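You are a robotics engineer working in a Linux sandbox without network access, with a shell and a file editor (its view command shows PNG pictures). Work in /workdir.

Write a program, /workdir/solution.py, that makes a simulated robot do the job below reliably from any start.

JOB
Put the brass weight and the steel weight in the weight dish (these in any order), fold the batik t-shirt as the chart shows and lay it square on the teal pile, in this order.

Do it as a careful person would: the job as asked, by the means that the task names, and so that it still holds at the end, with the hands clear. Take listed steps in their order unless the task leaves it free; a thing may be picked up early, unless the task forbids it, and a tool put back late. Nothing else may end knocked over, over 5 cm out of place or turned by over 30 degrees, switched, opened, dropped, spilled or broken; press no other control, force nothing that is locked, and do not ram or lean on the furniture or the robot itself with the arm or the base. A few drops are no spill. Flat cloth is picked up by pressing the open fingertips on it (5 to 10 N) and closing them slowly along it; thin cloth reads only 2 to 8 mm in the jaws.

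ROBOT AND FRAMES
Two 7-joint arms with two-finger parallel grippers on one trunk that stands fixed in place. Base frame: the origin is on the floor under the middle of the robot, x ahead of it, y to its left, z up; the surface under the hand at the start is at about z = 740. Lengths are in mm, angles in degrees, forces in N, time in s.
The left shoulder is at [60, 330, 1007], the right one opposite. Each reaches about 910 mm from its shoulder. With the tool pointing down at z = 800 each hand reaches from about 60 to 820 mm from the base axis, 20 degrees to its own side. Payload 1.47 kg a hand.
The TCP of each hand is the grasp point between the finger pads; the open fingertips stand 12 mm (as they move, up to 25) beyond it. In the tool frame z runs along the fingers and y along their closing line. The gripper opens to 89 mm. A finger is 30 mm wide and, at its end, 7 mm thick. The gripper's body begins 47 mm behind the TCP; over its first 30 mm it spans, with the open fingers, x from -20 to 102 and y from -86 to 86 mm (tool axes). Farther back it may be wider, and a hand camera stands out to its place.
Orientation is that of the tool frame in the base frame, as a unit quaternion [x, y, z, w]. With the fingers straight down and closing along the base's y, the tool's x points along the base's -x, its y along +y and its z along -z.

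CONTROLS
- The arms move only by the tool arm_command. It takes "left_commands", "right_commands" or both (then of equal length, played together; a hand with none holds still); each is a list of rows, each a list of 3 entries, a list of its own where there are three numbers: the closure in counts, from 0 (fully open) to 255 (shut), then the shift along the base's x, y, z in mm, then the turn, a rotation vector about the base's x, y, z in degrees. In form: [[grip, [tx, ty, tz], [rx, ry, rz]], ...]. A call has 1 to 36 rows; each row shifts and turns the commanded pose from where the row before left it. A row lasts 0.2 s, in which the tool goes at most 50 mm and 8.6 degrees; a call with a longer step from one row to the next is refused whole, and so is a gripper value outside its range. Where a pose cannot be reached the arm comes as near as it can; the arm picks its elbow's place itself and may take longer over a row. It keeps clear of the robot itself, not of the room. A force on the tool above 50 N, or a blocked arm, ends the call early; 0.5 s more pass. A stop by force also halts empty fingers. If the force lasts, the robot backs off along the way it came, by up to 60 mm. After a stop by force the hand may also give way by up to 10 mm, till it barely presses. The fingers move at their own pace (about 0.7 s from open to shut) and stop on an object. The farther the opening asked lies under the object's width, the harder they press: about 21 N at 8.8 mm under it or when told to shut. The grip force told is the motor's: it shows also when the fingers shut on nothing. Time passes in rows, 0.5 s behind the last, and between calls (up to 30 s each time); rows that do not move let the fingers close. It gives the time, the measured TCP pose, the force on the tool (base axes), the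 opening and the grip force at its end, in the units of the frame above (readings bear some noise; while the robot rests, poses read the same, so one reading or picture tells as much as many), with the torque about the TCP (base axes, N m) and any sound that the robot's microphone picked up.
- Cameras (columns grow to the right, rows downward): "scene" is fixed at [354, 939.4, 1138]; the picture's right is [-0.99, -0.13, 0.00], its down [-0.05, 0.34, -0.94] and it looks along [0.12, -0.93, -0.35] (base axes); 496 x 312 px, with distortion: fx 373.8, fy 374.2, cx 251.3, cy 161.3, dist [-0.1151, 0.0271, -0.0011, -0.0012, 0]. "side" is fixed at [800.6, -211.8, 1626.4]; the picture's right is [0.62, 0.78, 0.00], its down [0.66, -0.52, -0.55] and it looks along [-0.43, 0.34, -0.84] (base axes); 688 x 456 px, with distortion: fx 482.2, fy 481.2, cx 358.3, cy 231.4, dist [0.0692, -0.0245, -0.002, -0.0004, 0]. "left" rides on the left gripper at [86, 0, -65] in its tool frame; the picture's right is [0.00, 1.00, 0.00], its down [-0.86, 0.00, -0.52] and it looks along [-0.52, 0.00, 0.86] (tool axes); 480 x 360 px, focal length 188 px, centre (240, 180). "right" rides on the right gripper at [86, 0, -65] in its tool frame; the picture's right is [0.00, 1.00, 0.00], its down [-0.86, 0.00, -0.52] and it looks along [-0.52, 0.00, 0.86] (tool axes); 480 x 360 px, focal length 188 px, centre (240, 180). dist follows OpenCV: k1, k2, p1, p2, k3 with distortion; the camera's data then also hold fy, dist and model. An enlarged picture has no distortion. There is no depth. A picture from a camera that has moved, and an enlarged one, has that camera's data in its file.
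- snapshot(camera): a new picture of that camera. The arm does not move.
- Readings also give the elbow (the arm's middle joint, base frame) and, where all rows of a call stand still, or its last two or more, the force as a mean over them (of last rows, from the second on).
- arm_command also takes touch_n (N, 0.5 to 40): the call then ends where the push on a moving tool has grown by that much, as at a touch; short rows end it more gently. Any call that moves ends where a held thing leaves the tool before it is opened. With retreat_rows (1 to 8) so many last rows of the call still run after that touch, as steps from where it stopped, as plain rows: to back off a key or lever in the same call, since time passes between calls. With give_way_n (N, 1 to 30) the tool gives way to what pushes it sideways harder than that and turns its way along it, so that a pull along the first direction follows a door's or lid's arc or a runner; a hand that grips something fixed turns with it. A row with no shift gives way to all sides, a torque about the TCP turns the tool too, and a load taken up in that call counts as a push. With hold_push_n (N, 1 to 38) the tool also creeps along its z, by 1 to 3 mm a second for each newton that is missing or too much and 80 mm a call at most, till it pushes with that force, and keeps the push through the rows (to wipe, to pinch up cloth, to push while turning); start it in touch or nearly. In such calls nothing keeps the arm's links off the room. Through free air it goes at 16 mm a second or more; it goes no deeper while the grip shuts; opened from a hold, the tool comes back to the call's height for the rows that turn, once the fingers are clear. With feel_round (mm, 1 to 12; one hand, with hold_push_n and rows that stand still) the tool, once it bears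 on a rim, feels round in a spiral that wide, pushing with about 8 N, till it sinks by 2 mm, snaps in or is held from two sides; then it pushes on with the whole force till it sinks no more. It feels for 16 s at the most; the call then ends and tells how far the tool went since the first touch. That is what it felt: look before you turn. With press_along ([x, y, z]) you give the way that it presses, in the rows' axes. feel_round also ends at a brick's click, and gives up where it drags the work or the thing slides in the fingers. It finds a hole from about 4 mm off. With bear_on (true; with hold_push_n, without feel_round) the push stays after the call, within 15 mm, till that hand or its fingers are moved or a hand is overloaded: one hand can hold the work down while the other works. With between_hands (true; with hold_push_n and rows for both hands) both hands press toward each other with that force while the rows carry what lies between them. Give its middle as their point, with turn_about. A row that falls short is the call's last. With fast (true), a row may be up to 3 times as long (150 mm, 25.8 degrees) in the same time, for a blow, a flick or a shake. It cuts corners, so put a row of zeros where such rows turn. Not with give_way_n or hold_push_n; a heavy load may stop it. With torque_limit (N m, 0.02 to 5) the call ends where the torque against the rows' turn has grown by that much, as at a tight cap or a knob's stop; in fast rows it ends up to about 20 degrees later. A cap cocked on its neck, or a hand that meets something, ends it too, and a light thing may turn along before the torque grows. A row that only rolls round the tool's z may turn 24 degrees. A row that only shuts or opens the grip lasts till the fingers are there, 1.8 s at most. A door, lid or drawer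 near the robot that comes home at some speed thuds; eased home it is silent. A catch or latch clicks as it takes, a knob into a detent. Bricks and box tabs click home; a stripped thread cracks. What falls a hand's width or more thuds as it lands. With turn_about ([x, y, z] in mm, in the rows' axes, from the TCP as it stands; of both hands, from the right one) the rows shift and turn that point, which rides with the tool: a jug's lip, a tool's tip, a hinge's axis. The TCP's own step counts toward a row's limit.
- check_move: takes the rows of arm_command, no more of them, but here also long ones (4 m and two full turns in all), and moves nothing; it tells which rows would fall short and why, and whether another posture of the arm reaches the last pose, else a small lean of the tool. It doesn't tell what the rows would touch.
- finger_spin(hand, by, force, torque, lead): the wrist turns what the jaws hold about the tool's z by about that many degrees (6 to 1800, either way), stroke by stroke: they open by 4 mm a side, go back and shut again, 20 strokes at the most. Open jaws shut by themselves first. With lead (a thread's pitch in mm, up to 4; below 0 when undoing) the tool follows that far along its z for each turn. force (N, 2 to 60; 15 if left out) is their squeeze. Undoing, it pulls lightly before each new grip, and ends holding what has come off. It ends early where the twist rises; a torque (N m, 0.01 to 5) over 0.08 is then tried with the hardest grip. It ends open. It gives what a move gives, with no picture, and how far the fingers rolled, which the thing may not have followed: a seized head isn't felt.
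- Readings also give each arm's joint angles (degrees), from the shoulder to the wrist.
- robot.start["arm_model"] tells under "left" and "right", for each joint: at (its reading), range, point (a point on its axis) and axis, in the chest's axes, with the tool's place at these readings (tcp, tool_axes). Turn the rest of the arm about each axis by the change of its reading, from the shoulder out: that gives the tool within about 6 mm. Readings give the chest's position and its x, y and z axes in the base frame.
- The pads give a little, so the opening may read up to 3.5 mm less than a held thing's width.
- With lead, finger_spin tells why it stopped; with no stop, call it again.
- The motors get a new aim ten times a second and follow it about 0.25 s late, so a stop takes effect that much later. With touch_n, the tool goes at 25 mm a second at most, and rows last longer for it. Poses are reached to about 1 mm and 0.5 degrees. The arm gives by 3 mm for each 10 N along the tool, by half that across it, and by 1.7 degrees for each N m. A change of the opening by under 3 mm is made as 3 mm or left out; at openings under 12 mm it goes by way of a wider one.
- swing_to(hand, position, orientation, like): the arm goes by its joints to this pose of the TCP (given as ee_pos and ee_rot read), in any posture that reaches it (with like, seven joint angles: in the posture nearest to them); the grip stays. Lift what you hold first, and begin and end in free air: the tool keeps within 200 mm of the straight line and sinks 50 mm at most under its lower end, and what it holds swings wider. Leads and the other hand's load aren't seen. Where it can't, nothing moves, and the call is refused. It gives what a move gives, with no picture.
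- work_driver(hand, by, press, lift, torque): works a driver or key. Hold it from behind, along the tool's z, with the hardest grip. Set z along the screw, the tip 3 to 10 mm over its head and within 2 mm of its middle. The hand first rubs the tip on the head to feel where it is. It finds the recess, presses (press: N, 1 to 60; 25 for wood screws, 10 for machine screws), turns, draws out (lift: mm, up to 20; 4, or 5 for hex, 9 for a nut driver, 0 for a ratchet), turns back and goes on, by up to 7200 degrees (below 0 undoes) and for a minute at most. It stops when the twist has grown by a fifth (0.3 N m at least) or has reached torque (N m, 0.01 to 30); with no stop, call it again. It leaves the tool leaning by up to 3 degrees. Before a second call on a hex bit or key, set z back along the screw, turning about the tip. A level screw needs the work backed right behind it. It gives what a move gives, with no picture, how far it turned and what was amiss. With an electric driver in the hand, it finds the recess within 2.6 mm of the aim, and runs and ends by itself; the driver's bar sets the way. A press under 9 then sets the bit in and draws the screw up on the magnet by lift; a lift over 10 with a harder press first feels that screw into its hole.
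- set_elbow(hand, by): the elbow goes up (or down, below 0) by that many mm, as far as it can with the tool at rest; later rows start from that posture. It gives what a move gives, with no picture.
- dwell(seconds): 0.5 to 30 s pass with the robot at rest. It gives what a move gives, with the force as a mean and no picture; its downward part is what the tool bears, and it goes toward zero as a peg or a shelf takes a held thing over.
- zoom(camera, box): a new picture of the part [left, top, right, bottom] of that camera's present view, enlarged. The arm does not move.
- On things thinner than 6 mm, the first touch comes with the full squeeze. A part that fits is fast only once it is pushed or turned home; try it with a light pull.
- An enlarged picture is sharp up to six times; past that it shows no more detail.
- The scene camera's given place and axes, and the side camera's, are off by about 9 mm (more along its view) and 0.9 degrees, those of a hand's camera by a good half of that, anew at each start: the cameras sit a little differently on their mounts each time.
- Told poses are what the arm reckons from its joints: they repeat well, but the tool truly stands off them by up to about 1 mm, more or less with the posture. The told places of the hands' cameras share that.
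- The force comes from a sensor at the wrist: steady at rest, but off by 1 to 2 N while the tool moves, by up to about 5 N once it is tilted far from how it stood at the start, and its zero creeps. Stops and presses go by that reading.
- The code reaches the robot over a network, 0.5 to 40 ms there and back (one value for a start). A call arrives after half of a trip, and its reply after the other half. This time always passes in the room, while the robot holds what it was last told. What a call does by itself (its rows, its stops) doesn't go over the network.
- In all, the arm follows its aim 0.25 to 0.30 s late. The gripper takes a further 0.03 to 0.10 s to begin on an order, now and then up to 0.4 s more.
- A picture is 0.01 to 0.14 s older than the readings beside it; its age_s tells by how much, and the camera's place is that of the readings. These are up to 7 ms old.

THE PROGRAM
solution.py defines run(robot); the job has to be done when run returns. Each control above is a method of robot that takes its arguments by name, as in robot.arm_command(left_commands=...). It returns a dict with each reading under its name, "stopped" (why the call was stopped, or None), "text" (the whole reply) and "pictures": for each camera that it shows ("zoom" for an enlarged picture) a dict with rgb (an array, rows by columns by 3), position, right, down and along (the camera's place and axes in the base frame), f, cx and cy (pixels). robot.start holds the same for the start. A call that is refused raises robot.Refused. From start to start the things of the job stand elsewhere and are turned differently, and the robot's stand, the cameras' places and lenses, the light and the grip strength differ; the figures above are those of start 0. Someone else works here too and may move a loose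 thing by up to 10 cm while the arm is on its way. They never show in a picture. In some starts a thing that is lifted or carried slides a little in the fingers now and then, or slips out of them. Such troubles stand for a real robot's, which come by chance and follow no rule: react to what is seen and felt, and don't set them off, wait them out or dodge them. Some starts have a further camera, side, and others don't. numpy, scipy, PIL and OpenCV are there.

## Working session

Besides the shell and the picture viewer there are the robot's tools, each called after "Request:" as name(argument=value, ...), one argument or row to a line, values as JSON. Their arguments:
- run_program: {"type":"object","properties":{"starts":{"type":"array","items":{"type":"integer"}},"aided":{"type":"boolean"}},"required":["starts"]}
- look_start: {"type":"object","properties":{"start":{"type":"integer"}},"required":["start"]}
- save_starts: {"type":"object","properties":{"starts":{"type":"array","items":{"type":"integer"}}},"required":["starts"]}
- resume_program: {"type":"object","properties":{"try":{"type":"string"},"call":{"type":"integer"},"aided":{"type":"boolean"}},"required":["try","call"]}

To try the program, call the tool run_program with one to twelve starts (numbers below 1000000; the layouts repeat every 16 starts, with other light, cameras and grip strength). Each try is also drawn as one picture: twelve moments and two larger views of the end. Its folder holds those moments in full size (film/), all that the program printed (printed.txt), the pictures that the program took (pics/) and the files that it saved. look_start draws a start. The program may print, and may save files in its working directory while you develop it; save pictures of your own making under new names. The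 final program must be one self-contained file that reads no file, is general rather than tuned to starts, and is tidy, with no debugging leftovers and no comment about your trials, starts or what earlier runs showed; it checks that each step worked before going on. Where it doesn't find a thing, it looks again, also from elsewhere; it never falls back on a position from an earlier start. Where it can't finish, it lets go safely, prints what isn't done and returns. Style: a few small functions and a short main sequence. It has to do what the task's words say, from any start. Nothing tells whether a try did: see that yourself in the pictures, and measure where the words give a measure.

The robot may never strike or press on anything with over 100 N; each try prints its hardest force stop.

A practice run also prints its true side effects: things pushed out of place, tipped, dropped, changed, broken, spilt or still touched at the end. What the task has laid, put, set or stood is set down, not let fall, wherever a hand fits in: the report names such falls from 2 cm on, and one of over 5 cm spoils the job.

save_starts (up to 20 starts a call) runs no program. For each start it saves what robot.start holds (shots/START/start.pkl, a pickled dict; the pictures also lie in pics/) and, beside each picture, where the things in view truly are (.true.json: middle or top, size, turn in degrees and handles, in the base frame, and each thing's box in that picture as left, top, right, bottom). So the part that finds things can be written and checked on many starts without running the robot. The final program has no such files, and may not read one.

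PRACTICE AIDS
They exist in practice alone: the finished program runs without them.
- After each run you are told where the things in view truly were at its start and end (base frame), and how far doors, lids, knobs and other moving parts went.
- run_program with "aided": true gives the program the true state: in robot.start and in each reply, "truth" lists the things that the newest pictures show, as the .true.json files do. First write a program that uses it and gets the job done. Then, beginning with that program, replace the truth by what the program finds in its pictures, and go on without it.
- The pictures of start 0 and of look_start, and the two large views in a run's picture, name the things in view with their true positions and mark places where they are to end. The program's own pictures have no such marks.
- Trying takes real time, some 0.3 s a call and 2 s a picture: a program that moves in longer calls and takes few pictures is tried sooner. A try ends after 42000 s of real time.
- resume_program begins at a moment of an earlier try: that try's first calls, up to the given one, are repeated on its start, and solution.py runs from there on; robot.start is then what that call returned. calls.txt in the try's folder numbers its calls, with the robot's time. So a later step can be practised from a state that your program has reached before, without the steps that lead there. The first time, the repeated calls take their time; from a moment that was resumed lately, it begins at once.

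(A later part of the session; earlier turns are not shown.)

```bash
cd /workdir; cat dev/main.py | sed -n 1,400p
```

```text
"""Puts both weights in the dish, folds the t-shirt as the chart shows and lays it on the pile.

A pose is [x, y, z of the fingertips, yaw, lean toward x, lean toward y]. At yaw 180 the fingers
close along y and the hand's camera is on the far side. Shirt measures are u (from the hem toward
the collar) and v (to the left of that).
"""
from collections import namedtuple
from contextlib import contextmanager, suppress

import cv2
import numpy as np
from scipy import ndimage
from scipy.interpolate import CubicHermiteSpline
from scipy.optimize import least_squares
from scipy.spatial.transform import Rotation

HANDS = ('left', 'right')
SIDE = {'left': 1, 'right': -1}
SHOULDER = {hand: np.array([60, 330 * SIDE[hand], 1007.0]) for hand in HANDS}
TIP = 25.0                  # nearly shut fingertips beyond the TCP
CAMERA_AHEAD = 86.0
SHUT, STILL = 255, [0, 0, 0]
TABLE = 740.0
PILE_TOP = TABLE + 42
CHART_SIZE, CHART_TOLERANCE = np.array([220, 180]), 17
FOLD_WIDTH = 176.0          # between the side folds, which bulge to the chart's width
SHARED_Y = -280.0           # how far to the right both hands can work side by side
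MAP_ORIGIN, MAP_SIZE = np.array([100, -850]), (850, 1450)

# How the cloth lies: its heading, its length and width, its outline's height and the height to look from.
Stage = namedtuple('Stage', 'heading size level eye convex', defaults=[False])
SPREAD = Stage(0, (450, 505), TABLE + 2, 1110)
TURNED = Stage(-90, (450, 342), TABLE + 4, 1060)
STRIP = Stage(-90, (450, 190), TABLE + 6, 960)
PACKET = Stage(-90, (225, 192), TABLE + 10, 960)
PILE = Stage(0, CHART_SIZE, PILE_TOP - 10, 990, True)
STACK = Stage(0, CHART_SIZE, PILE_TOP + 15, 1020, True)

K = dict(op=50, off=7, slide=0.5, steps=9, spread=0, fend=-7, short=44, D=45, force=7, tilt=8, pat=9, gap=56, leans=(16, 10), offset=0)


class Failed(Exception):
    """A step did not work."""


def unit(angle):
    return np.array([np.cos(np.radians(angle)), np.sin(np.radians(angle))])


# ---------------------------------------------------------------- seeing

class View:
    """A hand camera's picture, with the camera's pose corrected for its mounting error."""

    def __init__(self, picture, error):
        self.picture = picture
        axes = np.array([picture[k] for k in ('right', 'down', 'along')], float).T
        self.position = picture['position'] + axes @ error[:3]
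        lens = [[picture['f'], 0, picture['cx'] - 0.5], [0, picture['f'], picture['cy'] - 0.5], [0, 0, 1]]
        self.projection = lens @ (axes @ Rotation.from_rotvec(error[3:], degrees=True).as_matrix()).T

    def pixel(self, point):
        p = self.projection @ (point - self.position)
        return p[:2] / p[2]

    def point(self, pixel, z):
        ray = np.linalg.solve(self.projection, np.r_[pixel, 1])
        return (self.position + ray * (z - self.position[2]) / ray[2])[:2]

    def map(self, z):
        """The level z from above (1 mm a pixel, columns along x) in log colours, and where it is seen."""
        rgb = np.log(self.picture['rgb'].astype(np.float32) + 8)
        clear = np.zeros(rgb.shape[:2], np.float32)
        clear[:215] = clear[:260, 172:308] = 1      # above and between the open fingers
        light = rgb.min(axis=2)[:200]
        rgb -= np.median(rgb[:200][light >= np.percentile(light, 90)], axis=0)
        plane = self.projection @ np.c_[np.eye(3)[:, :2], np.r_[MAP_ORIGIN, z] - self.position]
        image, seen = (cv2.warpPerspective(a, plane, MAP_SIZE, flags=cv2.INTER_LINEAR | cv2.WARP_INVERSE_MAP)
                       for a in (rgb, clear))
        return cv2.GaussianBlur(image, (0, 0), 1.2), cv2.erode(seen, np.ones((7, 7))) > 0.999

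    def blobs(self, colour, z, least):
        """The filled patches of a colour that are larger than least (mm2), each with whether it is seen whole."""
        image, seen = self.map(z)
        r, g, b = cv2.split(image)
        mask = {'red': (r - g > 0.45) & (g - b < 0.25),
                'teal': (g - r > 0.25) & (b - r > 0.15),
                'wood': (r - g > 0.25) & (r - b > 0.45) & (r - g > 0.8 * (g - b))}[colour] & seen
        labels, _ = ndimage.label(mask)
        areas = np.bincount(labels[mask], minlength=1)
        patches = [ndimage.binary_fill_holes(labels == k) for k in np.argsort(-areas) if areas[k] > least]
        return [(patch, seen[grown(patch, 2)].all()) for patch in patches]

    def rings(self, z, radius):
        """How much of a circle of this radius stands out round each place of the map (1 at most)."""
        image, seen = self.map(z)
        gx, gy = cv2.Sobel(image, -1, 1, 0) / 8, cv2.Sobel(image, -1, 0, 1) / 8
        weight = seen / ((gx * gx + gy * gy).sum(2) + 0.03 ** 2)
        y, x = np.mgrid[-radius - 5:radius + 6, -radius - 5:radius + 6]
        ring = np.exp(-((np.hypot(x, y) - radius) / 2) ** 2)
        ring, angle = ring / ring.sum(), 2 * np.arctan2(y, x)
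        return (cv2.filter2D((gx * gx - gy * gy).sum(2) * weight, -1, ring * np.cos(angle))
                + cv2.filter2D(2 * (gx * gy).sum(2) * weight, -1, ring * np.sin(angle)))


def grown(mask, by):
    return cv2.dilate(mask.astype(np.uint8), np.ones((2 * by + 1, 2 * by + 1))) > 0


def points_of(mask):
    return np.argwhere(mask)[:, ::-1] + MAP_ORIGIN


def hull(mask):
    outline = cv2.convexHull(cv2.findNonZero(mask.astype(np.uint8)))
    return cv2.fillConvexPoly(np.zeros(mask.shape, np.uint8), outline, 1) > 0


def span(values):
    """The ends of an evenly filled range, unmoved by a few strays."""
    if len(values) == 0:
        raise Failed('the cloth does not have the shape that it should')
    low, high = np.percentile(values, [5, 95])
    return np.array([low, high]) + np.array([-1, 1]) * (high - low) / 18


class Shape:
    """A flat thing in a frame that is square with its edges, with u nearest to the given heading."""

    def __init__(self, mask, heading):
        smooth = cv2.GaussianBlur(mask.astype(np.float32), (0, 0), 5)
        normals = cv2.Sobel(smooth, -1, 1, 0) + 1j * cv2.Sobel(smooth, -1, 0, 1)
        off = np.angle(normals[abs(normals) > 0.2], deg=True) - heading
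        turns = np.arange(-45, 45, 0.25)
        votes = [np.exp(-(((off - turn + 45) % 90 - 45) / 5) ** 2).sum() for turn in turns]
        self.heading = heading + turns[np.argmax(votes)]
        self.axes = np.array([unit(self.heading), unit(self.heading + 90)])
        self.points = points_of(mask)
        self.u, self.v = self.axes @ self.points.T
        self.middle = self.at(span(self.u).mean(), span(self.v).mean())
        self.size = np.array([np.ptp(self.u), np.ptp(self.v)])

    def at(self, u, v):
        return np.array([u, v]) @ self.axes

    def sides(self, u, half=15):
        return span(self.v[abs(self.u - u) < half])

    def ends(self, v, half=8):
        return span(self.u[abs(self.v - v) < half])

    def fits(self, size, within=40):
        return (abs(self.size - size) < within).all()


def flower_in(view, z=TABLE + 4):
    """The middle of the five petals on the largest piece of cloth in view."""
    cloth = view.blobs('teal', z, 15000)
    petals = [points_of(patch).mean(0) for patch, whole in view.blobs('red', z, 150)
              if whole and cloth and cloth[0][0][patch].all()]
    return np.mean(petals, axis=0) if len(petals) == 5 else None


def weights_in(view):
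    """The places where a round foot with a knob above it stands."""
    score = (view.rings(TABLE + 11, 22) + view.rings(TABLE + 33, 11)) / 2
    cloths = [hull(patch) for patch, _ in view.blobs('teal', TABLE + 11, 2000)]
    for petal, _ in view.blobs('red', TABLE + 11, 100):
        if any(cloth[petal].any() for cloth in cloths):
            score[grown(petal, 20)] = 0
    peaks = (score == cv2.dilate(score, np.ones((41, 41)))) & (score > 0.45)
    return list(points_of(peaks)[np.argsort(-score[peaks])].astype(float))


def dish_in(view):
    for patch, whole in view.blobs('wood', TABLE + 20, 3000):
        for dish in (Shape(hull(patch), heading) for heading in (90, 0)):
            if whole and dish.fits((140, 85), 22):
                return dish
    return None


def cloth_in(view, near, stage):
    """The piece of teal cloth that lies at this place, if all of it is seen."""
    for patch, whole in view.blobs('teal', stage.level, 15000):
        if whole and np.linalg.norm(points_of(patch).mean(0) - near) < 160:
            return Shape(hull(patch) if stage.convex else patch, stage.heading)
    return None


# ---------------------------------------------------------------- moving

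def pose(xy, z, yaw=180, lean=(0, 0)):
    return np.array([*xy, z, yaw, *lean], float)


def shifted(poses, xy=(0, 0), z=0):
    return {hand: p + pose(xy, z, 0) for hand, p in poses.items()}


def rotation(p):
    return Rotation.from_rotvec([p[5], -p[4], 0], degrees=True) * Rotation.from_euler('yz', [180, p[3]], degrees=True)


def tcp(p):
    return p[:3] - TIP * rotation(p).apply([0, 0, 1])


def bearing(hand, p):
    return np.degrees(np.arctan2(*(p[:2] - SHOULDER[hand][:2])[::-1]))


def distance(hand, xy):
    return np.linalg.norm(xy - SHOULDER[hand][:2])


def reachable(hand, p, way=None):
    """The pose with the fingers leant away from the shoulder as far as the arm's length demands."""
    p = p.copy()
    for _ in range(60):
        axis = rotation(p).apply([0, 0, 1])
        wrist = p[:3] - 272 * axis - SHOULDER[hand]
        if np.hypot(wrist @ axis, np.linalg.norm(np.cross(wrist, axis)) - 76) < 632:
            break
        p[4:] += unit(bearing(hand, p) if way is None else way)
    return p


def elbow_up(model, hand, p):
    """The joint angles that reach the pose with the arm in an upright plane."""
    def miss(angles):
        place, turn = np.array(model['tcp'], float), Rotation.from_matrix(np.transpose(model['tool_axes']))
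        for axis, point, change in reversed(list(zip(model['axis'], model['point'], angles - model['at']))):
            joint = Rotation.from_rotvec(np.multiply(axis, change), degrees=True)
            place, turn = point + joint.apply(place - point), joint * turn
        place[2] += SHOULDER[hand][2]
        return np.r_[place - tcp(p), 5 * (turn * rotation(p).inv()).as_rotvec(degrees=True), 0.2 * angles[2]]
    swivel = -SIDE[hand] * bearing(hand, p)
    return least_squares(miss, [swivel, 10, 0, 100, 0, 80, swivel - SIDE[hand] * (180 - p[3])]).x


def counts(opening):
    return int(round(SHUT * (1 - opening / 89)))


class Arms:
    """The two arms and their cameras. Poses go in as {hand: pose}."""

    def __init__(self, robot):
        self.robot = robot
        self.state = robot.start
        self.closure = {hand: 0 for hand in HANDS}
        self.camera_error = {hand: np.zeros(6) for hand in HANDS}
        self.trail = []

    def pose(self, hand):
        turn = Rotation.from_quat(self.state[hand + '_ee_rot'])
        axis = turn.apply([0, 0, 1])
        slant = max(np.hypot(*axis[:2]), 1e-9)
        tip = self.state[hand + '_ee_pos'] + TIP * axis
        p = pose(tip[:2], tip[2], 0, axis[:2] / slant * np.degrees(np.arctan2(slant, -axis[2])))
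        yaw = -(rotation(p).inv() * turn).as_rotvec(degrees=True)[2]
        wound = bearing(hand, p) + 180 + SIDE[hand] * self.state[hand + '_joint angles'][6]
        p[3] = yaw + 360 * round((wound - yaw) / 360)
        return p

    def poses(self, hands):
        return {hand: self.pose(hand) for hand in hands}

    def miss(self, poses):
        return max(np.linalg.norm((self.pose(hand) - p)[:3]) for hand, p in poses.items())

    def opening(self, hand):
        return self.state[hand + '_opening']

    def command(self, rows, **options):
        try:
            self.state = self.robot.arm_command(**{hand + '_commands': rows[hand] for hand in rows}, **options)
        except self.robot.Refused as why:
            raise Failed(why) from None
        stop = self.state['stopped'] or ''
        holding = any(self.closure[hand] == SHUT for hand in rows)
        if stop and (holding if 'left the tool' in stop else 'touch_n' not in options):
            raise Failed(stop)

    def move(self, *waypoints, step=45, **options):
        """Takes the hands through the waypoints by at most step mm a row."""
        self.trail += waypoints
        last = self.poses(waypoints[0])
        rows = {hand: [] for hand in last}
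        for goal in waypoints:
            count = int(max(max(np.linalg.norm(tcp(goal[hand]) - tcp(last[hand])) / step,
                                np.linalg.norm((goal[hand] - last[hand])[3:]) / 7.5) for hand in last)) + 1
            for hand in last:
                way = np.linspace(last[hand], goal[hand], count + 1)
                rows[hand] += [[self.closure[hand], (tcp(b) - tcp(a)).tolist(),
                                (rotation(b) * rotation(a).inv()).as_rotvec(degrees=True).tolist()]
                               for a, b in zip(way, way[1:])]
            last = goal
        for first in range(0, max(map(len, rows.values())), 36):
            self.command({hand: rows[hand][first:first + 36] for hand in rows}, **options)

    def retrace(self):
        """Goes back to where the trail begins, the way the hands came."""
        reached = np.argmin([self.miss(poses) for poses in self.trail])
        with suppress(Failed):
            self.move(*self.trail[max(reached - 1, 0)::-1], step=30)

    def rise(self, hands, by):
        self.move({hand: reachable(hand, p) for hand, p in shifted(self.poses(hands), z=by).items()}, step=20)

    def swing(self, hand, p):
        """Goes through free air to the pose and ends with the elbow up."""
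        like = elbow_up(self.robot.start['arm_model'][hand], hand, p)
        try:
            self.state = self.robot.swing_to(hand=hand, position=tcp(p).tolist(),
                                             orientation=rotation(p).as_quat().tolist(), like=like.tolist())
        except self.robot.Refused:
            self.move({hand: p})

    def grip(self, hands, opening):
        self.closure.update({hand: counts(opening) for hand in hands})
        self.command({hand: [[self.closure[hand], STILL, STILL]] for hand in hands})

    def let_go(self):
        """Opens the hands and lifts them clear."""
        with suppress(Failed):
            self.grip(HANDS, 45)
            for hand in HANDS:
                self.rise([hand], max(0, 880 - self.pose(hand)[2]))

    def park(self, hand):
        rest = pose((340, 480 * SIDE[hand]), 960)
        if self.miss({hand: rest}) > 20:
            self.swing(hand, rest)

    def view(self, hand):
        return View(self.robot.snapshot(camera=hand)['pictures'][hand], self.camera_error[hand])

    def look(self, hand, p):
        """A picture from this pose, with the other hand out of the way."""
        self.park('left' if hand == 'right' else 'right')
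        self.closure[hand] = 0
        self.move({hand: reachable(hand, p)})
        return self.view(hand)

    def look_at(self, xy, z, hand=None, lean=0):
        """A picture from the height z with this place amid its clear part; at lean 15 it is from straight above."""
        hand = hand or min(HANDS, key=lambda h: distance(h, xy))
        p = pose(xy, z, 180, (lean, 0))
        for _ in range(3):
            camera, ray = rotation(reachable(hand, p)).apply([[CAMERA_AHEAD, 0, -90], [-0.27, 0, 1]])
            p[:2] = xy - (camera + ray * (TABLE - z - camera[2]) / ray[2])[:2]
        return self.look(hand, p)

    def find(self, name, finder, xy, z, hand=None, lean=0):
        """Looks at a place, then round it from higher up, till the finder sees its thing."""
        for shift in ([0, 0], [0, 0], [-70, 0], [70, 0], [0, -150], [0, 150]):
            found = finder(self.look_at(np.add(xy, shift), z, hand, lean))
            if found is not None:
                return found
            z = np.clip(z + 50, 1060, 1110)
        raise Failed(f'cannot find {name}')


def calibrate(arms, hand, flower):
    """Finds the camera's mounting error from pictures of the flower at several turns and heights."""
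    sightings = []
    for turn, z, behind, aside in ((0, 1020, 110, 0), (0, 900, 40, 110), (0, 900, 110, -40), (90, 900, 130, -70),
                                   (90, 1000, 30, 60), (-70, 900, 30, 80), (-70, 1000, 90, -20)):
        ahead = turn * SIDE[hand]
        place = flower + (behind - CAMERA_AHEAD) * unit(ahead) + aside * SIDE[hand] * unit(ahead + 90)
        view = arms.look(hand, pose(place, z, 180 + ahead))
        seen = flower_in(view)
        if seen is not None:
            sightings.append((view.picture, view.pixel(np.r_[seen, TABLE + 4])))
    if len(sightings) < 4:
        raise Failed('cannot see the flower to set the cameras by')

    def misfit(x):
        gaps = [View(picture, x[:6]).point(pixel, TABLE + 4) - x[6:] for picture, pixel in sightings]
        return np.r_[np.ravel(gaps) / 0.7, x[:3] / 4, x[3:6] / 0.4]
    fit = least_squares(misfit, np.r_[np.zeros(6), flower], loss='soft_l1', f_scale=2)
    arms.camera_error[hand] = fit.x[:6]
    return fit.x[6:]


def get_ready(arms):
    """Finds the flower on the spread shirt, sets both cameras by it and gives its place."""
    for hand in HANDS:
        arms.park(hand)
    flower = arms.find('the t-shirt', flower_in, np.array([560, -50]), 1060, 'right', 15)
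    for hand in HANDS:
        flower = calibrate(arms, hand, flower)
    return flower


# ---------------------------------------------------------------- the weights

def in_dish(dish, xy):
```

```bash
cd /workdir; cat dev/main.py | sed -n 400,800p
```

```text
def in_dish(dish, xy):
    return (abs(dish.axes @ (xy - dish.middle)) < [50, 25]).all()


def loose_weights(arms, dish, flower, z):
    """The weights that stand outside the dish, the nearest to it first."""
    found = []
    for hand in HANDS:
        for xy in weights_in(arms.look_at(flower + [-170, 190 * SIDE[hand]], z, hand)):
            if not in_dish(dish, xy) and all(np.linalg.norm(xy - known) > 30 for known in found):
                found.append(xy)
    return sorted(found, key=lambda xy: np.linalg.norm(xy - dish.middle))


def take_weight(arms, hand, near, dish):
    """Looks at a weight closely and grips its knob."""
    def nearest(view):
        return min((xy for xy in weights_in(view) if not in_dish(dish, xy) and np.linalg.norm(xy - near) < 130),
                   key=lambda xy: np.linalg.norm(xy - near), default=None)
    knob = {hand: reachable(hand, pose(arms.find('the weight', nearest, near, 880, hand), TABLE + 16))}
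    arms.closure[hand] = counts(50)
    arms.move(shifted(knob, z=50))
    arms.move(knob, touch_n=6)
    if arms.miss(knob) > 5:
        raise Failed('the fingers do not get round the knob')
    arms.grip([hand], 0)
    if not 10 < arms.opening(hand) < 26:
        raise Failed('the knob is not in the fingers')
    return knob


def carry_weight(arms, weight, dish, half):
    """Carries a weight low over the table and sets it down in one half of the dish."""
    hand = min(HANDS, key=lambda h: max(distance(h, weight), distance(h, dish.middle)))
    knob = take_weight(arms, hand, weight, dish)
    place = {hand: reachable(hand, pose(dish.middle + 28 * half * dish.axes[0], TABLE + 21))}
    arms.trail = [knob]
    try:
        arms.move(shifted(knob, z=32), shifted(place, z=27), step=30)
        arms.move(place, touch_n=6)
        if arms.miss(place) > 12:
            raise Failed('the weight does not go down into the dish')
    except Failed:
        if arms.opening(hand) > 18:
            arms.retrace()
        raise
    arms.grip([hand], 32)
    arms.move(shifted(place, z=90))


def put_weights(arms, flower):
    for eye in (1000, 1000, 1000, 1050, 960, 1000, 1050):
        dish = arms.find('the dish', dish_in, flower + [-220, 300], 1000)
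        view = arms.look_at(dish.middle, 880)
        dish = dish_in(view) or dish
        inside = [xy for xy in weights_in(view) if in_dish(dish, xy)]
        if len(inside) == 2:
            return
        half = -1 if inside and (inside[0] - dish.middle) @ dish.axes[0] > 0 else 1
        try:
            for weight in loose_weights(arms, dish, flower, eye)[:1]:
                carry_weight(arms, weight, dish, half)
        except Failed:
            arms.let_go()
    raise Failed('the weights are not both in the dish')


# ---------------------------------------------------------------- folding

def find_cloth(arms, near, stage):
    return arms.find('the cloth', lambda view: cloth_in(view, near, stage), near, stage.eye, 'right', 15)


def release(arms, way, stroke=45):
    """Opens the fingers, strokes the pinched edge flat along the way it was laid and lifts the hands."""
    arms.grip(HANDS, 22)
    arms.move(shifted(arms.trail[-1], stroke * way), step=20)
    arms.rise(HANDS, 80)


@contextmanager
def pinched(arms, grips, opening, outward, least=1.2, stages=(), slide=0):
    """Presses the open fingertips on the cloth and closes them along it; lays it back if the carrying fails.

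    The fingers pass the openings in stages, while the hands follow them outward by the share slide.
    """
    for hand in reversed(HANDS):
        arms.swing(hand, reachable(hand, shifted(grips, (0, 60 * SIDE[hand]), 120)[hand]))
    arms.closure.update({hand: counts(opening) for hand in HANDS})
    arms.move(shifted(grips, z=70), grips)
    if arms.miss(grips) > 12:
        raise Failed('the hands do not get to the cloth')
    openings = [opening] * 3 + (list(stages) or [opening / 2]) + [0, 0]
    shifts = np.diff(np.maximum(openings + [0], 8)) * slide / 2
    rows = [[counts(o), [*(outward * s), 0], STILL] for o, s in zip(openings, shifts)]
    arms.closure.update({hand: SHUT for hand in HANDS})
    arms.command({hand: rows for hand in HANDS}, hold_push_n=K['force'] if len(stages) else 7, press_along=[0, 0, -1])
    arms.trail = [shifted(arms.poses(HANDS), z=8)]
    try:
        if min(map(arms.opening, HANDS)) < least:
            raise Failed('the fingers hold too few layers')
        yield
    except Failed:
        arms.retrace()
        release(arms, outward)
        raise


def arc(start, length, end, angle):
    """How far along and how high a pinched edge is at this angle of its fold."""
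    angle = np.radians(angle)
    return length * (1 - np.cos(angle)) / 2, start + (end - start) * angle / np.pi + 0.4 * length * np.sin(angle)


def leant(hand, xy, z, yaw, lean, way, tilt=(0, 0)):
    """A pose that leans about the fingers' closing line, with their lower corners at the height z."""
    return reachable(hand, pose(xy, z + 15 * np.sin(np.radians(lean)), yaw, lean * way + tilt))


def abreast(xy, z, heading, gap, leans, left_turn=180, tilt=0):
    """Both hands side by side across a strip of cloth, closing along the heading and leaning apart."""
    along, across = unit(heading), unit(heading + 90)
    return {'left': leant('left', xy - gap * across, z, heading + 90 + left_turn, leans[0], across, tilt * along),
            'right': leant('right', xy + gap * across, z, heading + 270, leans[1], -across, tilt * along)}


def turn_face_down(arms, shirt):
    """Lifts the shirt by its left fold line and lays it across the table, back up and with that side folded in."""
    middle = shirt.sides(shirt.u.min() + 100, 60).mean()
    crease = middle + FOLD_WIDTH / 2 + 2
    hem, top = shirt.ends(crease)
    half = (top - hem - 29) / 2
    start, centre = shirt.at(hem + 18 + half, crease), shirt.at(hem, middle)
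    far = pose(shirt.at(top - 11, crease), TABLE + 10, 180, 20 * shirt.axes[0])
    slant = np.linalg.norm(reachable('right', far, shirt.heading)[4:])
    lift, end = np.array([min(start[0], 490), start[1] - 60]), np.array([max(centre[0] + 25, 318), centre[1]])

    def line(xy, z, heading, lean=20):
        along = unit(heading)
        return {'left': leant('left', xy - half * along, TABLE + z, 180 + heading, 0, along),
                'right': leant('right', xy + half * along, TABLE + z, 180 + heading, lean, along)}
    with pinched(arms, line(start, 6, shirt.heading, slant), 32, shirt.axes[1]):
        arms.move(line(start - [0, 10], 50, shirt.heading, slant), line(lift, 220, shirt.heading - 10),
                  line(lift - [0, 30], 345, -30), line(end + [322, 0], 350, -75), line(end + [352, 0], 345, -90), step=35)
        arms.move(*[line(end + [x, 0], z, -90) for x, z in ((332, 315), (222, 210), (42, 47), (0, 12))], step=25)
    release(arms, unit(180))
    return end + [160, 0]


def fold_side(arms, shirt):
    """Folds the far side and its sleeve in."""
    near, far = shirt.sides(shirt.u.min() + 40)
    hem, tip = shirt.ends(far - 25)[0], shirt.v.max()
    cuff = shirt.u[shirt.v > tip - 12].mean() - 4
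    way = -shirt.axes[1]
    grips = {'left': shirt.at(hem + 20, far - 11), 'right': shirt.at(cuff, tip - 11)}
    widths = {'left': far - near, 'right': tip - shirt.sides(cuff, 25)[0]}

    def at(angle):
        arcs = {hand: arc(TABLE + 6, 2 * (widths[hand] - FOLD_WIDTH) - 64, TABLE + 13, angle) for hand in HANDS}
        return {hand: reachable(hand, pose(grips[hand] + along * way, z, 180 + shirt.heading))
                for hand, (along, z) in arcs.items()}
    with pinched(arms, at(0), 30, -way):
        arms.move(*[at(angle) for angle in range(15, 181, 15)], step=35)
    release(arms, way)
    return shirt.at(hem + 220, near + FOLD_WIDTH / 2 + 14)


def find_collar(arms, strip, reckoned):
    """The (u, v) between the collar's tips, from each camera's side of the strip; as reckoned if these disagree."""
    tips, sides = [], []
    for side, hand in enumerate(HANDS):
        for patch, _ in arms.view(hand).blobs('teal', STRIP.level, 2000):
            u, v = strip.axes @ points_of(patch).T
            if (np.hypot(u - reckoned[0] + 50, v - reckoned[1]) < 20).any():
                tips.append(u.max())
                sides.append(span(v[abs(u - u.max() + 45) < 12])[side])
    if len(sides) == 2 and abs(sides[1] - sides[0] - FOLD_WIDTH) < 30 and np.ptp(tips) < 25:
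        return np.array([np.mean(tips), np.mean(sides)])
    return reckoned


def fold_hem(arms, strip):
    """Draws the strip to the left, out of the pile's way, and folds the hem up to the collar."""
    middle = strip.sides(strip.u.min() + 40).mean()
    grip = np.array([np.mean([strip.ends(middle + v)[0] for v in (-65, 65)]) + 15, middle])
    collar = np.array([strip.u.max(), strip.sides(grip[0] + 385).mean()])
    draw = max(12, SHARED_Y + 138 - strip.at(*collar)[1])

    def at(angle, back, collar, turn=0):
        along, z = arc(TABLE + 10, collar[0] - K['short'] - grip[0] + back, TABLE + 13, angle)
        xy = strip.at(grip[0] - back + along, grip[1] + (collar[1] - grip[1]) * angle / 180)
        return abreast(xy, z, strip.heading + turn, 70, (3 + 7 * min(1, angle / 90), 2), left_turn=0)
    with pinched(arms, at(0, 0, collar), 42, -strip.axes[0]):
        lifted = [at(angle, 0, collar) for angle in (15, 30, 45)]
        collar[0] -= draw
        arms.move(*lifted, at(45, draw, collar), *[at(angle, draw - 12, collar) for angle in range(60, 121, 15)], step=35)
        seen = find_collar(arms, strip, collar)
        turn = np.degrees((seen[1] - collar[1]) / (strip.u.max() - grip[0]))
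        arms.move(*[at(angle, draw - 12, seen, turn) for angle in range(135, 181, 15)], step=35)
    release(arms, strip.axes[0])
    return strip.at(seen[0] - 110, seen[1])


def fold(arms, step, shirt, before, after):
    """Does one fold, anew if it left the shirt as it was, and gives the shirt as it lies then."""
    for _ in range(3):
        place = shirt.middle
        try:
            place = step(arms, shirt)
        except Failed:
            arms.let_go()
        shirt = find_cloth(arms, place, after)
        if shirt.fits(after.size):
            return shirt
        shirt = find_cloth(arms, shirt.middle, before)
        if not shirt.fits(before.size):
            break
    raise Failed('the t-shirt does not lie as the chart shows')


def fold_shirt(arms, flower):
    shirt = find_cloth(arms, flower - [40, 0], SPREAD)
    shirt = fold(arms, turn_face_down, shirt, SPREAD, TURNED)
    shirt = fold(arms, fold_side, shirt, TURNED, STRIP)
    return fold(arms, fold_hem, shirt, STRIP, PACKET)


# ---------------------------------------------------------------- the pile

def push_pile(arms, pile, middle, heading):
    """Steers the pile to this place and heading with two fingertips against the side of its lowest shirt."""
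    (x0, y0), (x1, y1) = pile.middle, middle
    way = np.sign(y1 - y0)
    course = CubicHermiteSpline([0, 1], [x0, x1], np.tan(np.radians([pile.heading, heading])) * (y0 - y1))

    def fingers(share, gap, z):
        turn = np.clip(np.degrees(np.arctan(course(share, 1) / (y0 - y1))), -40, 40)
        inward = way * unit(turn + 90)
        xy = [course(share), y0 + share * (y1 - y0)] + 3 * unit(turn) - (100 + gap) * inward
        return {'right': pose(xy, TABLE + z, 180 - 90 * way + turn, (17 - 3 * way) * inward)}
    arms.closure['right'] = 0
    arms.swing('right', fingers(0, 25, 110)['right'])
    arms.move(fingers(0, 25, -3))
    arms.move(*[fingers(share, 0, -3) for share in np.linspace(0, 1, 9)], step=16)
    arms.move(fingers(1, 30, 0))
    arms.move(fingers(1, 30, 130))


def slide_pile(arms, pile, middle, heading, stage):
    """Pushes the pile sideways till it is seen level with this place, and gives it as it lies there."""
    for _ in range(4):
        way = middle[1] - pile.middle[1]
        if abs(way) < 25:
            return pile
        try:
            push_pile(arms, pile, middle, heading)
        except Failed:
            arms.let_go()
        pile = find_cloth(arms, arms.pose('right')[:2] + [0, 130 * np.sign(way)], stage)
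    raise Failed('the pile does not slide')


def shared_place(pile, flower):
    """Where to slide the pile so that both hands reach over it."""
    way = SHARED_Y - pile.middle[1]
    x = pile.middle[0] - way * np.tan(np.radians(pile.heading / 2))
    wanted = np.clip(x, max(420, flower[0] - 165), 480)
    return np.array([x + np.clip(wanted - x, -0.15 * abs(way), 0.15 * abs(way)), SHARED_Y])


def turn_onto_pile(arms, packet, pile, opening, least):
    """Lifts the folded shirt by its fold, lets its collar end down on the pile's and lays it back, turned over."""
    middle = packet.sides(packet.u.min() + 50, 25).mean()
    crease = packet.ends(middle, 70)[0]
    bite = opening - K['off']
    hang = 218 - bite

    def lifted(along, z, tilt=0):
        xy = packet.at(crease + bite - opening / 2 + along, middle + K['offset'])
        return abreast(xy, TABLE + z, packet.heading, K['gap'] + K['spread'] * (z > 100), K['leans'], tilt=tilt)

    def over(ahead, z):
        centre = span(pile.v).mean()
        xy = pile.at(pile.ends(centre, 40)[0] + bite + K['fend'] + ahead, centre - K['offset'])
        return abreast(xy, PILE_TOP + z, pile.heading - 180, K['gap'] + K['spread'], np.add(K['leans'], (1, 0)))
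    descent = [over(x * hang + K['D'] * lead, h * hang + 10) for x, h, lead in
               ((0.7, 0.85, 1), (0.49, 0.7, 0.9), (0.23, 0.45, 0.7), (0.08, 0.24, 0.5), (0.01, 0.075, 0.35))]
    with pinched(arms, lifted(0, 26, K['tilt']), opening, -packet.axes[0], least, np.linspace(opening, 12, K['steps'] + 1)[1:], K['slide']):
        arms.move(lifted(10 + K['slide'] * (opening - 8) / 2, 60), lifted(0.6 * hang, hang), lifted(0.6 * hang, hang + 75), step=35)
        arms.move(over(hang + 65, hang + 30), over(hang + 65, 0.85 * hang + 10), step=40)
        arms.move(*descent[:3], step=28)
        arms.move(*descent[3:], over(0, 16), step=22)
    release(arms, -pile.axes[0], bite + 4)


def overhang(stack, pile):
    """How far the shirt stands out past the pile's ends and past its sides."""
    return abs((stack.points - pile.middle) @ pile.axes.T - [3, 0]).max(axis=0) - CHART_SIZE / 2


def pat_sides(arms, pile):
    """Pats both sides of the collar end in till they are flush with the pile."""
    def beside(gap, z):
        return abreast(pile.middle + 62 * pile.axes[0], PILE_TOP + z, pile.heading - 180, 103 + gap, (0, 0))
    for hand in reversed(HANDS):
        arms.swing(hand, beside(45, 110)[hand])
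    arms.closure.update({hand: counts(50) for hand in HANDS})
    arms.move(beside(45, -14))
    arms.move(beside(0, -14), beside(45, -14), step=12)
    arms.move(beside(45, 110))


def lay_on_pile(arms, packet, pile):
    """Turns the folded shirt onto the pile, with a deeper pinch if the last held too little."""
    for opening, least in ((K['op'], 5.5), (K['op'] + 8, 5.5), (K['op'] + 14, 1.2)):
        packet = find_cloth(arms, packet.middle, PACKET)
        if not packet.fits(PACKET.size):
            break
        try:
            return turn_onto_pile(arms, packet, pile, opening, least)
        except Failed:
            arms.let_go()
    raise Failed('the t-shirt does not come up by its fold')


def check_stack(arms, pile):
    """Sees that the shirt lies square on the pile with the flower up, after patting it flush if need be."""
    stack = find_cloth(arms, pile.middle, STACK)
    if overhang(stack, pile)[1] > K['pat']:
        pat_sides(arms, pile)
        stack = find_cloth(arms, pile.middle, STACK)
    petals = arms.view('right').blobs('red', STACK.level + 15, 150)
    if sum(patch.sum() for patch, _ in petals) < 2000 or overhang(stack, pile).max() > CHART_TOLERANCE:
        raise Failed('the t-shirt does not lie square on the pile, flower up')


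def stack_shirt(arms, packet, flower):
    """Slides the pile within reach of both hands, lays the shirt on it and slides it back to its place."""
    home = find_cloth(arms, find_cloth(arms, flower + [-130, -420], PILE._replace(eye=1080)).middle, PILE)
    pile = slide_pile(arms, home, shared_place(home, flower), 0, PILE)
    try:
        lay_on_pile(arms, packet, pile)
        check_stack(arms, pile)
    finally:
        stack = slide_pile(arms, find_cloth(arms, pile.middle, STACK), home.middle, home.heading, STACK)
    if np.linalg.norm(stack.middle - home.middle) > 45 or abs(stack.heading - home.heading) > 25:
        raise Failed('the pile is not back in its place')


def run(robot):
    arms = Arms(robot)
    to_do = ['put the weights in the dish', 'fold the t-shirt', 'lay it square on the pile']
    try:
        flower = get_ready(arms)
        put_weights(arms, flower)
        to_do.pop(0)
        packet = fold_shirt(arms, flower)
        to_do.pop(0)
        stack_shirt(arms, packet, flower)
    except Failed as why:
        arms.let_go()
        print(f'Not done: {"; ".join(to_do)} ({why}).')
```

```bash
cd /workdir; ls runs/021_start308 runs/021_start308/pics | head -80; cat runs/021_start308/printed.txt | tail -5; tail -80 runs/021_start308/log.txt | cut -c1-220
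```

```text
runs/021_start308:
calls.txt
film
film.png
log.txt
pics
printed.txt
rec.pkl
solution.py

runs/021_start308/pics:
000_left.json
000_left.png
000_right.json
000_right.png
000_scene.json
000_scene.png
000_side.json
000_side.png
005_right.json
005_right.png
009_left.json
009_left.png
012_left.json
012_left.png
014_left.json
014_left.png
017_left.json
017_left.png
019_left.json
019_left.png
022_left.json
022_left.png
024_left.json
024_left.png
028_right.json
028_right.png
031_right.json
031_right.png
033_right.json
033_right.png
036_right.json
036_right.png
038_right.json
038_right.png
041_right.json
041_right.png
043_right.json
043_right.png
047_left.json
047_left.png
049_left.json
049_left.png
051_left.json
051_left.png
055_right.json
055_right.png
059_left.json
059_left.png
070_left.json
070_left.png
072_left.json
072_left.png
075_left.json
075_left.png
078_right.json
078_right.png
081_right.json
081_right.png
094_left.json
094_left.png
096_left.json
096_left.png
100_right.json
100_right.png
106_left.json
106_left.png
107_right.json
107_right.png
111_left.json
[turn_face_down/release] t=160 real=2201  | l [272.2  69.8 751.6  90.    0.    0.3] Fz-0.2 o=21.6 | r [ 273.3 -329.   757.1   89.9    0.1  -20.1] Fz0.4 o=21.9
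[turn_face_down/release/rise] t=163 real=2213  | l [271.5  69.9 831.1  90.   -0.2   0.3] Fz0.1 o=21.6 | r [ 273.1 -329.2  836.9   89.9   -0.1  -20.1] Fz0.4 o=21.9
[park] t=165 real=2221  | l [339.6 480.9 960.3 179.9  -0.   -0.1] Fz0.1 o=21.6 | r [ 273.1 -329.1  836.9   89.9   -0.1  -20.1] Fz0.4 o=21.9
[] t=168 real=2231  | l [339.5 480.5 960.  179.9  -0.   -0.1] Fz-0.1 o=21.6 | r [ 418.5 -129.  1060.5  180.2   14.9    0.3] Fz0.8 o=88.8
cloth -90 (450, 342) -> -90.25 [ 443.5 -129. ] [446.7 345.8]
[fold_side/pinched] t=171 real=2239  | l [339.8 480.  959.9 179.8  -0.   -0.1] Fz-0.1 o=21.6 | r [ 631.4 -303.4  865.6   89.5   -0.1   -0.1] Fz0.1 o=88.8
[fold_side/pinched] t=173 real=2249  | l [545.1 123.3 866.4  89.9  -0.1  -0.1] Fz-0.2 o=21.6 | r [ 631.1 -303.3  865.7   89.7   -0.    -0.2] Fz0.4 o=88.8
[fold_side/pinched] t=175 real=2286  | l [544.7  61.  745.8  89.7   0.1   0.1] Fz0.0 o=29.7 | r [ 631.  -242.9  746.1   89.7    0.2   -0. ] Fz0.3 o=30.0
[fold_side/pinched] t=182 real=2560  | l [545.7  58.9 742.5  89.6   0.3  -0.2] Fz6.7 o=5.7 | r [ 632.1 -242.6  741.8   89.8    0.2    0.1] Fz7.9 o=1.9
[fold_side] t=185 real=2687  | l [449.3  64.3 748.5  89.6  -0.1   0.4] Fz0.5 o=3.2 | r [ 362.2 -242.3  748.2   89.8   -0.2    0.2] Fz0.1 o=1.9
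[fold_side/release/grip] t=186 real=2739  | l [449.2  64.5 748.6  89.6  -0.1   0.4] Fz0.1 o=22.4 | r [ 361.9 -242.8  749.1   89.8   -0.2    0.2] Fz0.7 o=21.9
[fold_side/release] t=187 real=2788  | l [405.2  62.3 753.2  89.7  -0.1  -0.1] Fz0.0 o=22.4 | r [ 318.4 -241.5  751.7   89.7   -0.    -0.2] Fz0.2 o=21.9
[fold_side/release/rise] t=189 real=2815  | l [404.8  62.6 833.2  89.7  -0.2  -0.1] Fz-0.1 o=22.4 | r [ 319.1 -241.3  832.9   89.7   -0.1   -0.2] Fz0.1 o=21.9
[park] t=191 real=2822  | l [339.3 480.1 960.5 179.9   0.3  -0. ] Fz-0.2 o=22.4 | r [ 319.2 -241.1  832.7   89.7   -0.1   -0.2] Fz0.1 o=21.9
[] t=194 real=2833  | l [340.2 479.9 960.4 180.    0.1  -0.1] Fz-0.1 o=22.4 | r [ 342.8 -138.   959.9  179.8   14.7    0.1] Fz0.3 o=88.8
cloth -90 (450, 190) -> -90.25 [ 395.2 -128.1] [446.1 185.5]
[fold_hem/pinched] t=197 real=2845  | l [340.2 480.  960.4 180.    0.1  -0.1] Fz-0.1 o=22.4 | r [466.6  12.9 871.1 180.   -1.9   0.2] Fz0.2 o=88.8
[fold_hem/pinched] t=200 real=2856  | l [326.  133.  870.7  -0.2   3.    0.2] Fz0.1 o=22.4 | r [466.5  12.8 871.  180.   -1.9   0.2] Fz0.1 o=88.8
[fold_hem/pinched] t=202 real=2876  | l [325.6  74.  751.1  -0.2   3.1  -0.2] Fz0.0 o=42.4 | r [465.5  72.8 750.6 179.5  -1.9  -0.2] Fz0.6 o=42.1
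[fold_hem/pinched] t=205 real=3019  | l [328.   71.5 744.   -0.5   3.2  -0.4] Fz7.1 o=4.9 | r [467.5  73.9 743.4 179.3  -2.1   0. ] Fz6.8 o=3.5
[fold_hem] t=210 real=3208  | l [321.4  -2.7 880.4  -0.1   9.9   0.1] Fz-0.2 o=4.9 | r [462.1  -7.1 876.8 179.8  -1.9  -0.2] Fz0.1 o=3.2
collar [140.3 392.8] [  1.9 -18.5]
[fold_hem] t=213 real=3337  | l [304.6 -96.3 756.5  -2.6   9.9  -0.3] Fz1.6 o=4.9 | r [ 444.8 -102.6  754.   177.4   -1.9    0.3] Fz1.0 o=3.2
[fold_hem/release/grip] t=215 real=3465  | l [304.6 -96.1 756.   -2.6   9.9  -0.2] Fz0.3 o=21.9 | r [ 444.4 -103.2  752.7  177.4   -1.9    0.3] Fz1.2 o=22.4
[fold_hem/release] t=216 real=3553  | l [ 303.8 -141.1  755.    -2.6    9.7   -0.7] Fz0.3 o=21.9 | r [ 443.2 -147.8  753.8  177.4   -1.9   -0.1] Fz0.2 o=22.4
[fold_hem/release/rise] t=218 real=3594  | l [ 303.3 -140.9  835.3   -2.6    9.7   -0.8] Fz0.0 o=21.9 | r [ 443.9 -147.9  834.2  177.4   -1.9   -0.1] Fz0.1 o=22.4
[park] t=220 real=3602  | l [339.3 479.8 960.3 180.2   0.1  -0.1] Fz-0.1 o=21.9 | r [ 443.9 -147.6  833.9  177.4   -1.9   -0.1] Fz0.3 o=22.4
[] t=221 real=3607  | l [340.5 479.6 960.3 180.    0.    0. ] Fz0.0 o=21.9 | r [314.1 -34.4 960.  179.9  15.1  -0.2] Fz0.5 o=88.8
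cloth -90 (225, 192) -> -93.0 [377.7 -33.7] [221.3 183.2]
[] t=225 real=3621  | l [340.4 479.7 960.2 180.    0.    0. ] Fz-0.1 o=21.9 | r [ 311.  -549.9 1079.9  180.    14.7    0.5] Fz0.2 o=88.8
cloth 0 [220 180] -> -23.25 [ 356.2 -588.5] [221.2 182.5]
[] t=226 real=3627  | l [340.4 479.7 960.3 180.    0.    0. ] Fz0.1 o=21.9 | r [ 296.9 -588.2  989.3  180.2   14.9    0. ] Fz0.0 o=88.8
cloth 0 [220 180] -> -23.0 [ 355.3 -589.7] [220.1 182.2]
[slide_pile/push_pile] t=229 real=3637  | l [340.4 479.8 960.3 180.    0.    0. ] Fz0.0 o=21.9 | r [ 309.2 -705.9  849.7   66.9    5.7   12.7] Fz0.2 o=88.8
[slide_pile/push_pile] t=230 real=3641  | l [340.3 479.9 960.2 180.    0.    0. ] Fz0.0 o=21.9 | r [ 309.4 -705.7  736.8   67.     5.5   13. ] Fz-0.1 o=88.8
[slide_pile/push_pile] t=236 real=3679  | l [340.3 479.8 960.3 180.    0.    0. ] Fz-0.1 o=21.9 | r [ 423.  -380.1  738.7   90.2   -0.5   14.3] Fz3.5 o=88.8
[slide_pile/push_pile] t=237 real=3683  | l [340.3 479.9 960.2 180.    0.    0. ] Fz-0.1 o=21.9 | r [ 422.4 -409.4  738.5   89.8    0.    13.8] Fz0.1 o=88.8
[slide_pile/push_pile] t=238 real=3687  | l [340.4 479.8 960.2 180.    0.    0. ] Fz-0.2 o=21.9 | r [ 422.9 -410.5  869.8   89.8    0.6   13.7] Fz0.0 o=88.8
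[slide_pile] t=241 real=3697  | l [340.4 479.9 960.2 180.    0.    0. ] Fz-0.4 o=21.9 | r [ 364.8 -280.8  990.2  180.2   14.8   -0.2] Fz0.0 o=88.8
cloth 0 [220 180] -> 2.5 [ 415.6 -279. ] [219.3 182.1]
[lay_on_pile] t=244 real=3706  | l [340.3 480.  960.2 180.    0.    0. ] Fz-0.2 o=21.9 | r [318.5 -33.2 959.5 179.9  14.9  -0. ] Fz0.5 o=88.8
cloth -90 (225, 192) -> -92.5 [377.8 -33.8] [220.9 183. ]
[lay_on_pile/turn_onto_pile/pinched] t=246 real=3716  | l [340.3 479.9 960.2 180.    0.    0. ] Fz0.1 o=21.9 | r [437.6 -14.5 888.6 177.7 -10.5  -7.5] Fz0.2 o=88.8
[lay_on_pile/turn_onto_pile/pinched] t=248 real=3724  | l [325.4 110.3 890.1 177.6  15.9  -8.5] Fz-0.1 o=21.9 | r [437.2 -14.6 888.8 177.7 -10.5  -7.5] Fz0.2 o=88.8
[lay_on_pile/turn_onto_pile/pinched] t=250 real=3761  | l [325.1  50.5 770.6 177.6  15.3  -8.8] Fz0.1 o=59.9 | r [437.3  45.7 768.7 177.2 -10.3  -7.7] Fz-0.1 o=59.9
[lay_on_pile/turn_onto_pile/pinched] t=255 real=4046  | l [326.3  33.5 751.4 177.3  15.8  -9.1] Fz7.2 o=9.7 | r [436.9  32.1 749.1 177.1 -10.1  -7.6] Fz6.9 o=10.5
[lay_on_pile/turn_onto_pile] t=258 real=4308  | l [318.2 -47.3 980.6 177.7  15.5  -0.2] Fz-0.3 o=8.9 | r [432.  -55.5 977.3 177.9 -10.3   0.3] Fz-0.3 o=10.0
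[lay_on_pile/turn_onto_pile] t=262 real=4596  | l [ 579.9 -215.8  937.3   92.7    2.7  -19.1] Fz-0.3 o=8.4 | r [ 585.1 -327.   934.9   92.5   -0.5    9.8] Fz0.1 o=9.2
[lay_on_pile/turn_onto_pile] t=265 real=4792  | l [ 420.4 -222.8  869.7   92.3    0.9  -17. ] Fz-0.1 o=8.4 | r [ 424.6 -335.3  868.7   92.2   -0.4    9.9] Fz-0.1 o=9.2
[lay_on_pile/turn_onto_pile] t=267 real=4904  | l [ 352.6 -226.1  806.1   92.3    0.8  -17.1] Fz3.9 o=8.9 | r [ 356.7 -336.9  801.6   92.4   -0.1   10.1] Fz2.6 o=9.7
[lay_on_pile/turn_onto_pile/release/grip] t=269 real=5004  | l [ 352.2 -226.2  805.9   92.5    0.7  -17.1] Fz0.3 o=21.6 | r [ 355.8 -337.   800.2   92.4   -0.6   10.1] Fz0.9 o=21.6
[lay_on_pile/turn_onto_pile/release] t=270 real=5041  | l [ 292.4 -227.6  799.7   92.5    0.9  -17.1] Fz1.1 o=21.6 | r [ 298.3 -340.1  800.9   92.6    0.    10. ] Fz0.2 o=21.6
[lay_on_pile/turn_onto_pile/release/rise] t=271 real=5084  | l [ 293.  -227.4  879.1   92.5    0.7  -17.1] Fz-0.1 o=21.6 | r [ 298.7 -340.8  881.5   92.6   -0.1   10.1] Fz0.1 o=21.6
[check_stack/park] t=273 real=5101  | l [340.1 480.5 960.2 180.1   0.1  -0.1] Fz0.1 o=21.6 | r [ 298.1 -340.1  880.8   92.6   -0.1   10.1] Fz0.4 o=21.6
[check_stack] t=276 real=5114  | l [339.9 480.4 960.2 180.    0.1   0. ] Fz0.1 o=21.6 | r [ 356.6 -278.3 1020.8  179.9   15.1   -0.1] Fz0.4 o=88.3
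cloth 0 [220 180] -> 3.0 [ 399.1 -275.7] [236.2 190.7]
overhang [26.4 12.3]
[check_stack/pat_sides] t=279 real=5124  | l [340.1 480.3 960.  180.    0.    0. ] Fz0.2 o=21.6 | r [ 483.8 -424.2  891.6   92.6    0.2    0. ] Fz0.5 o=88.3
[check_stack/pat_sides] t=282 real=5132  | l [ 470.4 -129.8  891.8   92.6   -0.3   -0. ] Fz0.0 o=21.6 | r [ 483.4 -424.2  892.    92.5    0.2    0. ] Fz0.3 o=88.3
[check_stack/pat_sides] t=283 real=5136  | l [ 471.4 -126.6  767.6   92.6    0.2    0. ] Fz-0.1 o=49.7 | r [ 484.  -424.1  768.4   92.4   -0.2   -0. ] Fz0.3 o=49.7
[check_stack/pat_sides] t=285 real=5173  | l [ 471.5 -129.5  768.3   92.3    0.2    0. ] Fz0.1 o=49.7 | r [ 483.6 -423.7  767.9   92.4   -0.1    0.1] Fz0.3 o=49.7
[check_stack/pat_sides] t=287 real=5178  | l [ 471.3 -128.7  891.7   92.6    0.2   -0.1] Fz0.0 o=49.7 | r [ 484.6 -424.7  891.5   92.6    0.     0. ] Fz0.3 o=49.7
[check_stack/park] t=290 real=5186  | l [340.8 480.  960.1 180.    0.    0.1] Fz-0.1 o=49.7 | r [ 484.7 -424.9  891.2   92.6    0.     0. ] Fz0.2 o=49.7
[check_stack] t=294 real=5196  | l [340.7 480.1 960.1 180.    0.    0.1] Fz-0.2 o=49.7 | r [ 356.8 -278.3 1020.9  180.1   15.2    0.2] Fz0.4 o=88.3
cloth 0 [220 180] -> 4.0 [ 398.  -275.4] [235.7 190.8]
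overhang [28.  13.4]
FAILED check_stack the t-shirt does not lie square on the pile, flower up
[] t=296 real=5203  | l [340.7 480.1 960.1 180.    0.    0. ] Fz-0.1 o=49.7 | r [ 356.8 -278.4 1020.7  180.1   15.2    0.2] Fz0.5 o=88.3
cloth 0 [220 180] -> 4.0 [ 397.9 -275.3] [235.6 190.8]
[slide_pile/push_pile] t=298 real=5210  | l [340.6 479.4 959.8 180.    0.    0.1] Fz-0.2 o=49.7 | r [ 392.8 -149.9  850.3  274.2    1.4  -20. ] Fz0.0 o=88.3
[slide_pile/push_pile] t=299 real=5214  | l [340.6 479.5 959.8 180.    0.    0.1] Fz-0.2 o=49.7 | r [ 392.8 -150.6  737.2  273.9    1.4  -20.1] Fz0.7 o=88.3
[slide_pile/push_pile] t=305 real=5343  | l [340.6 479.8 959.7 180.    0.    0. ] Fz-0.2 o=49.7 | r [ 400.9 -495.4  743.6  247.3   -6.9  -18.5] Fz14.3 o=89.6
[slide_pile/push_pile] t=306 real=5361  | l [340.6 479.3 959.8 180.    0.    0.1] Fz-0.1 o=49.7 | r [ 407.  -477.7  739.   245.9   -7.8  -18.7] Fz12.2 o=87.5
[slide_pile/push_pile] t=307 real=5392  | l [340.7 479.4 959.8 180.    0.    0. ] Fz-0.2 o=49.7 | r [ 404.7 -468.6  864.1  247.6   -8.6  -18.1] Fz0.1 o=88.3
[slide_pile] t=309 real=5411  | l [340.7 479.5 959.8 180.    0.    0. ] Fz-0.2 o=49.7 | r [ 346.3 -599.2 1020.9  180.1   15.3    0. ] Fz0.5 o=88.3
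cloth 0 [220 180] -> -13.75 [ 372.1 -577.9] [240.3 193.3]
[let_go/grip] t=312 real=5419  | l [339.8 480.3 959.9 180.    0.    0. ] Fz-0.1 o=44.8 | r [ 346.3 -599.  1020.6  180.2   15.2   -0.1] Fz0.6 o=45.1
[let_go/rise] t=312 real=5423  | l [339.9 480.3 960.  180.    0.    0.1] Fz-0.2 o=44.8 | r [ 346.3 -599.  1020.6  180.2   15.2   -0.1] Fz0.4 o=45.1
[let_go/rise] t=313 real=5425  | l [339.9 480.3 959.9 180.    0.    0.1] Fz-0.1 o=44.8 | r [ 346.3 -599.  1020.6  180.2   15.2   -0.1] Fz0.4 o=45.1
Not done: lay it square on the pile (the t-shirt does not lie square on the pile, flower up).
```

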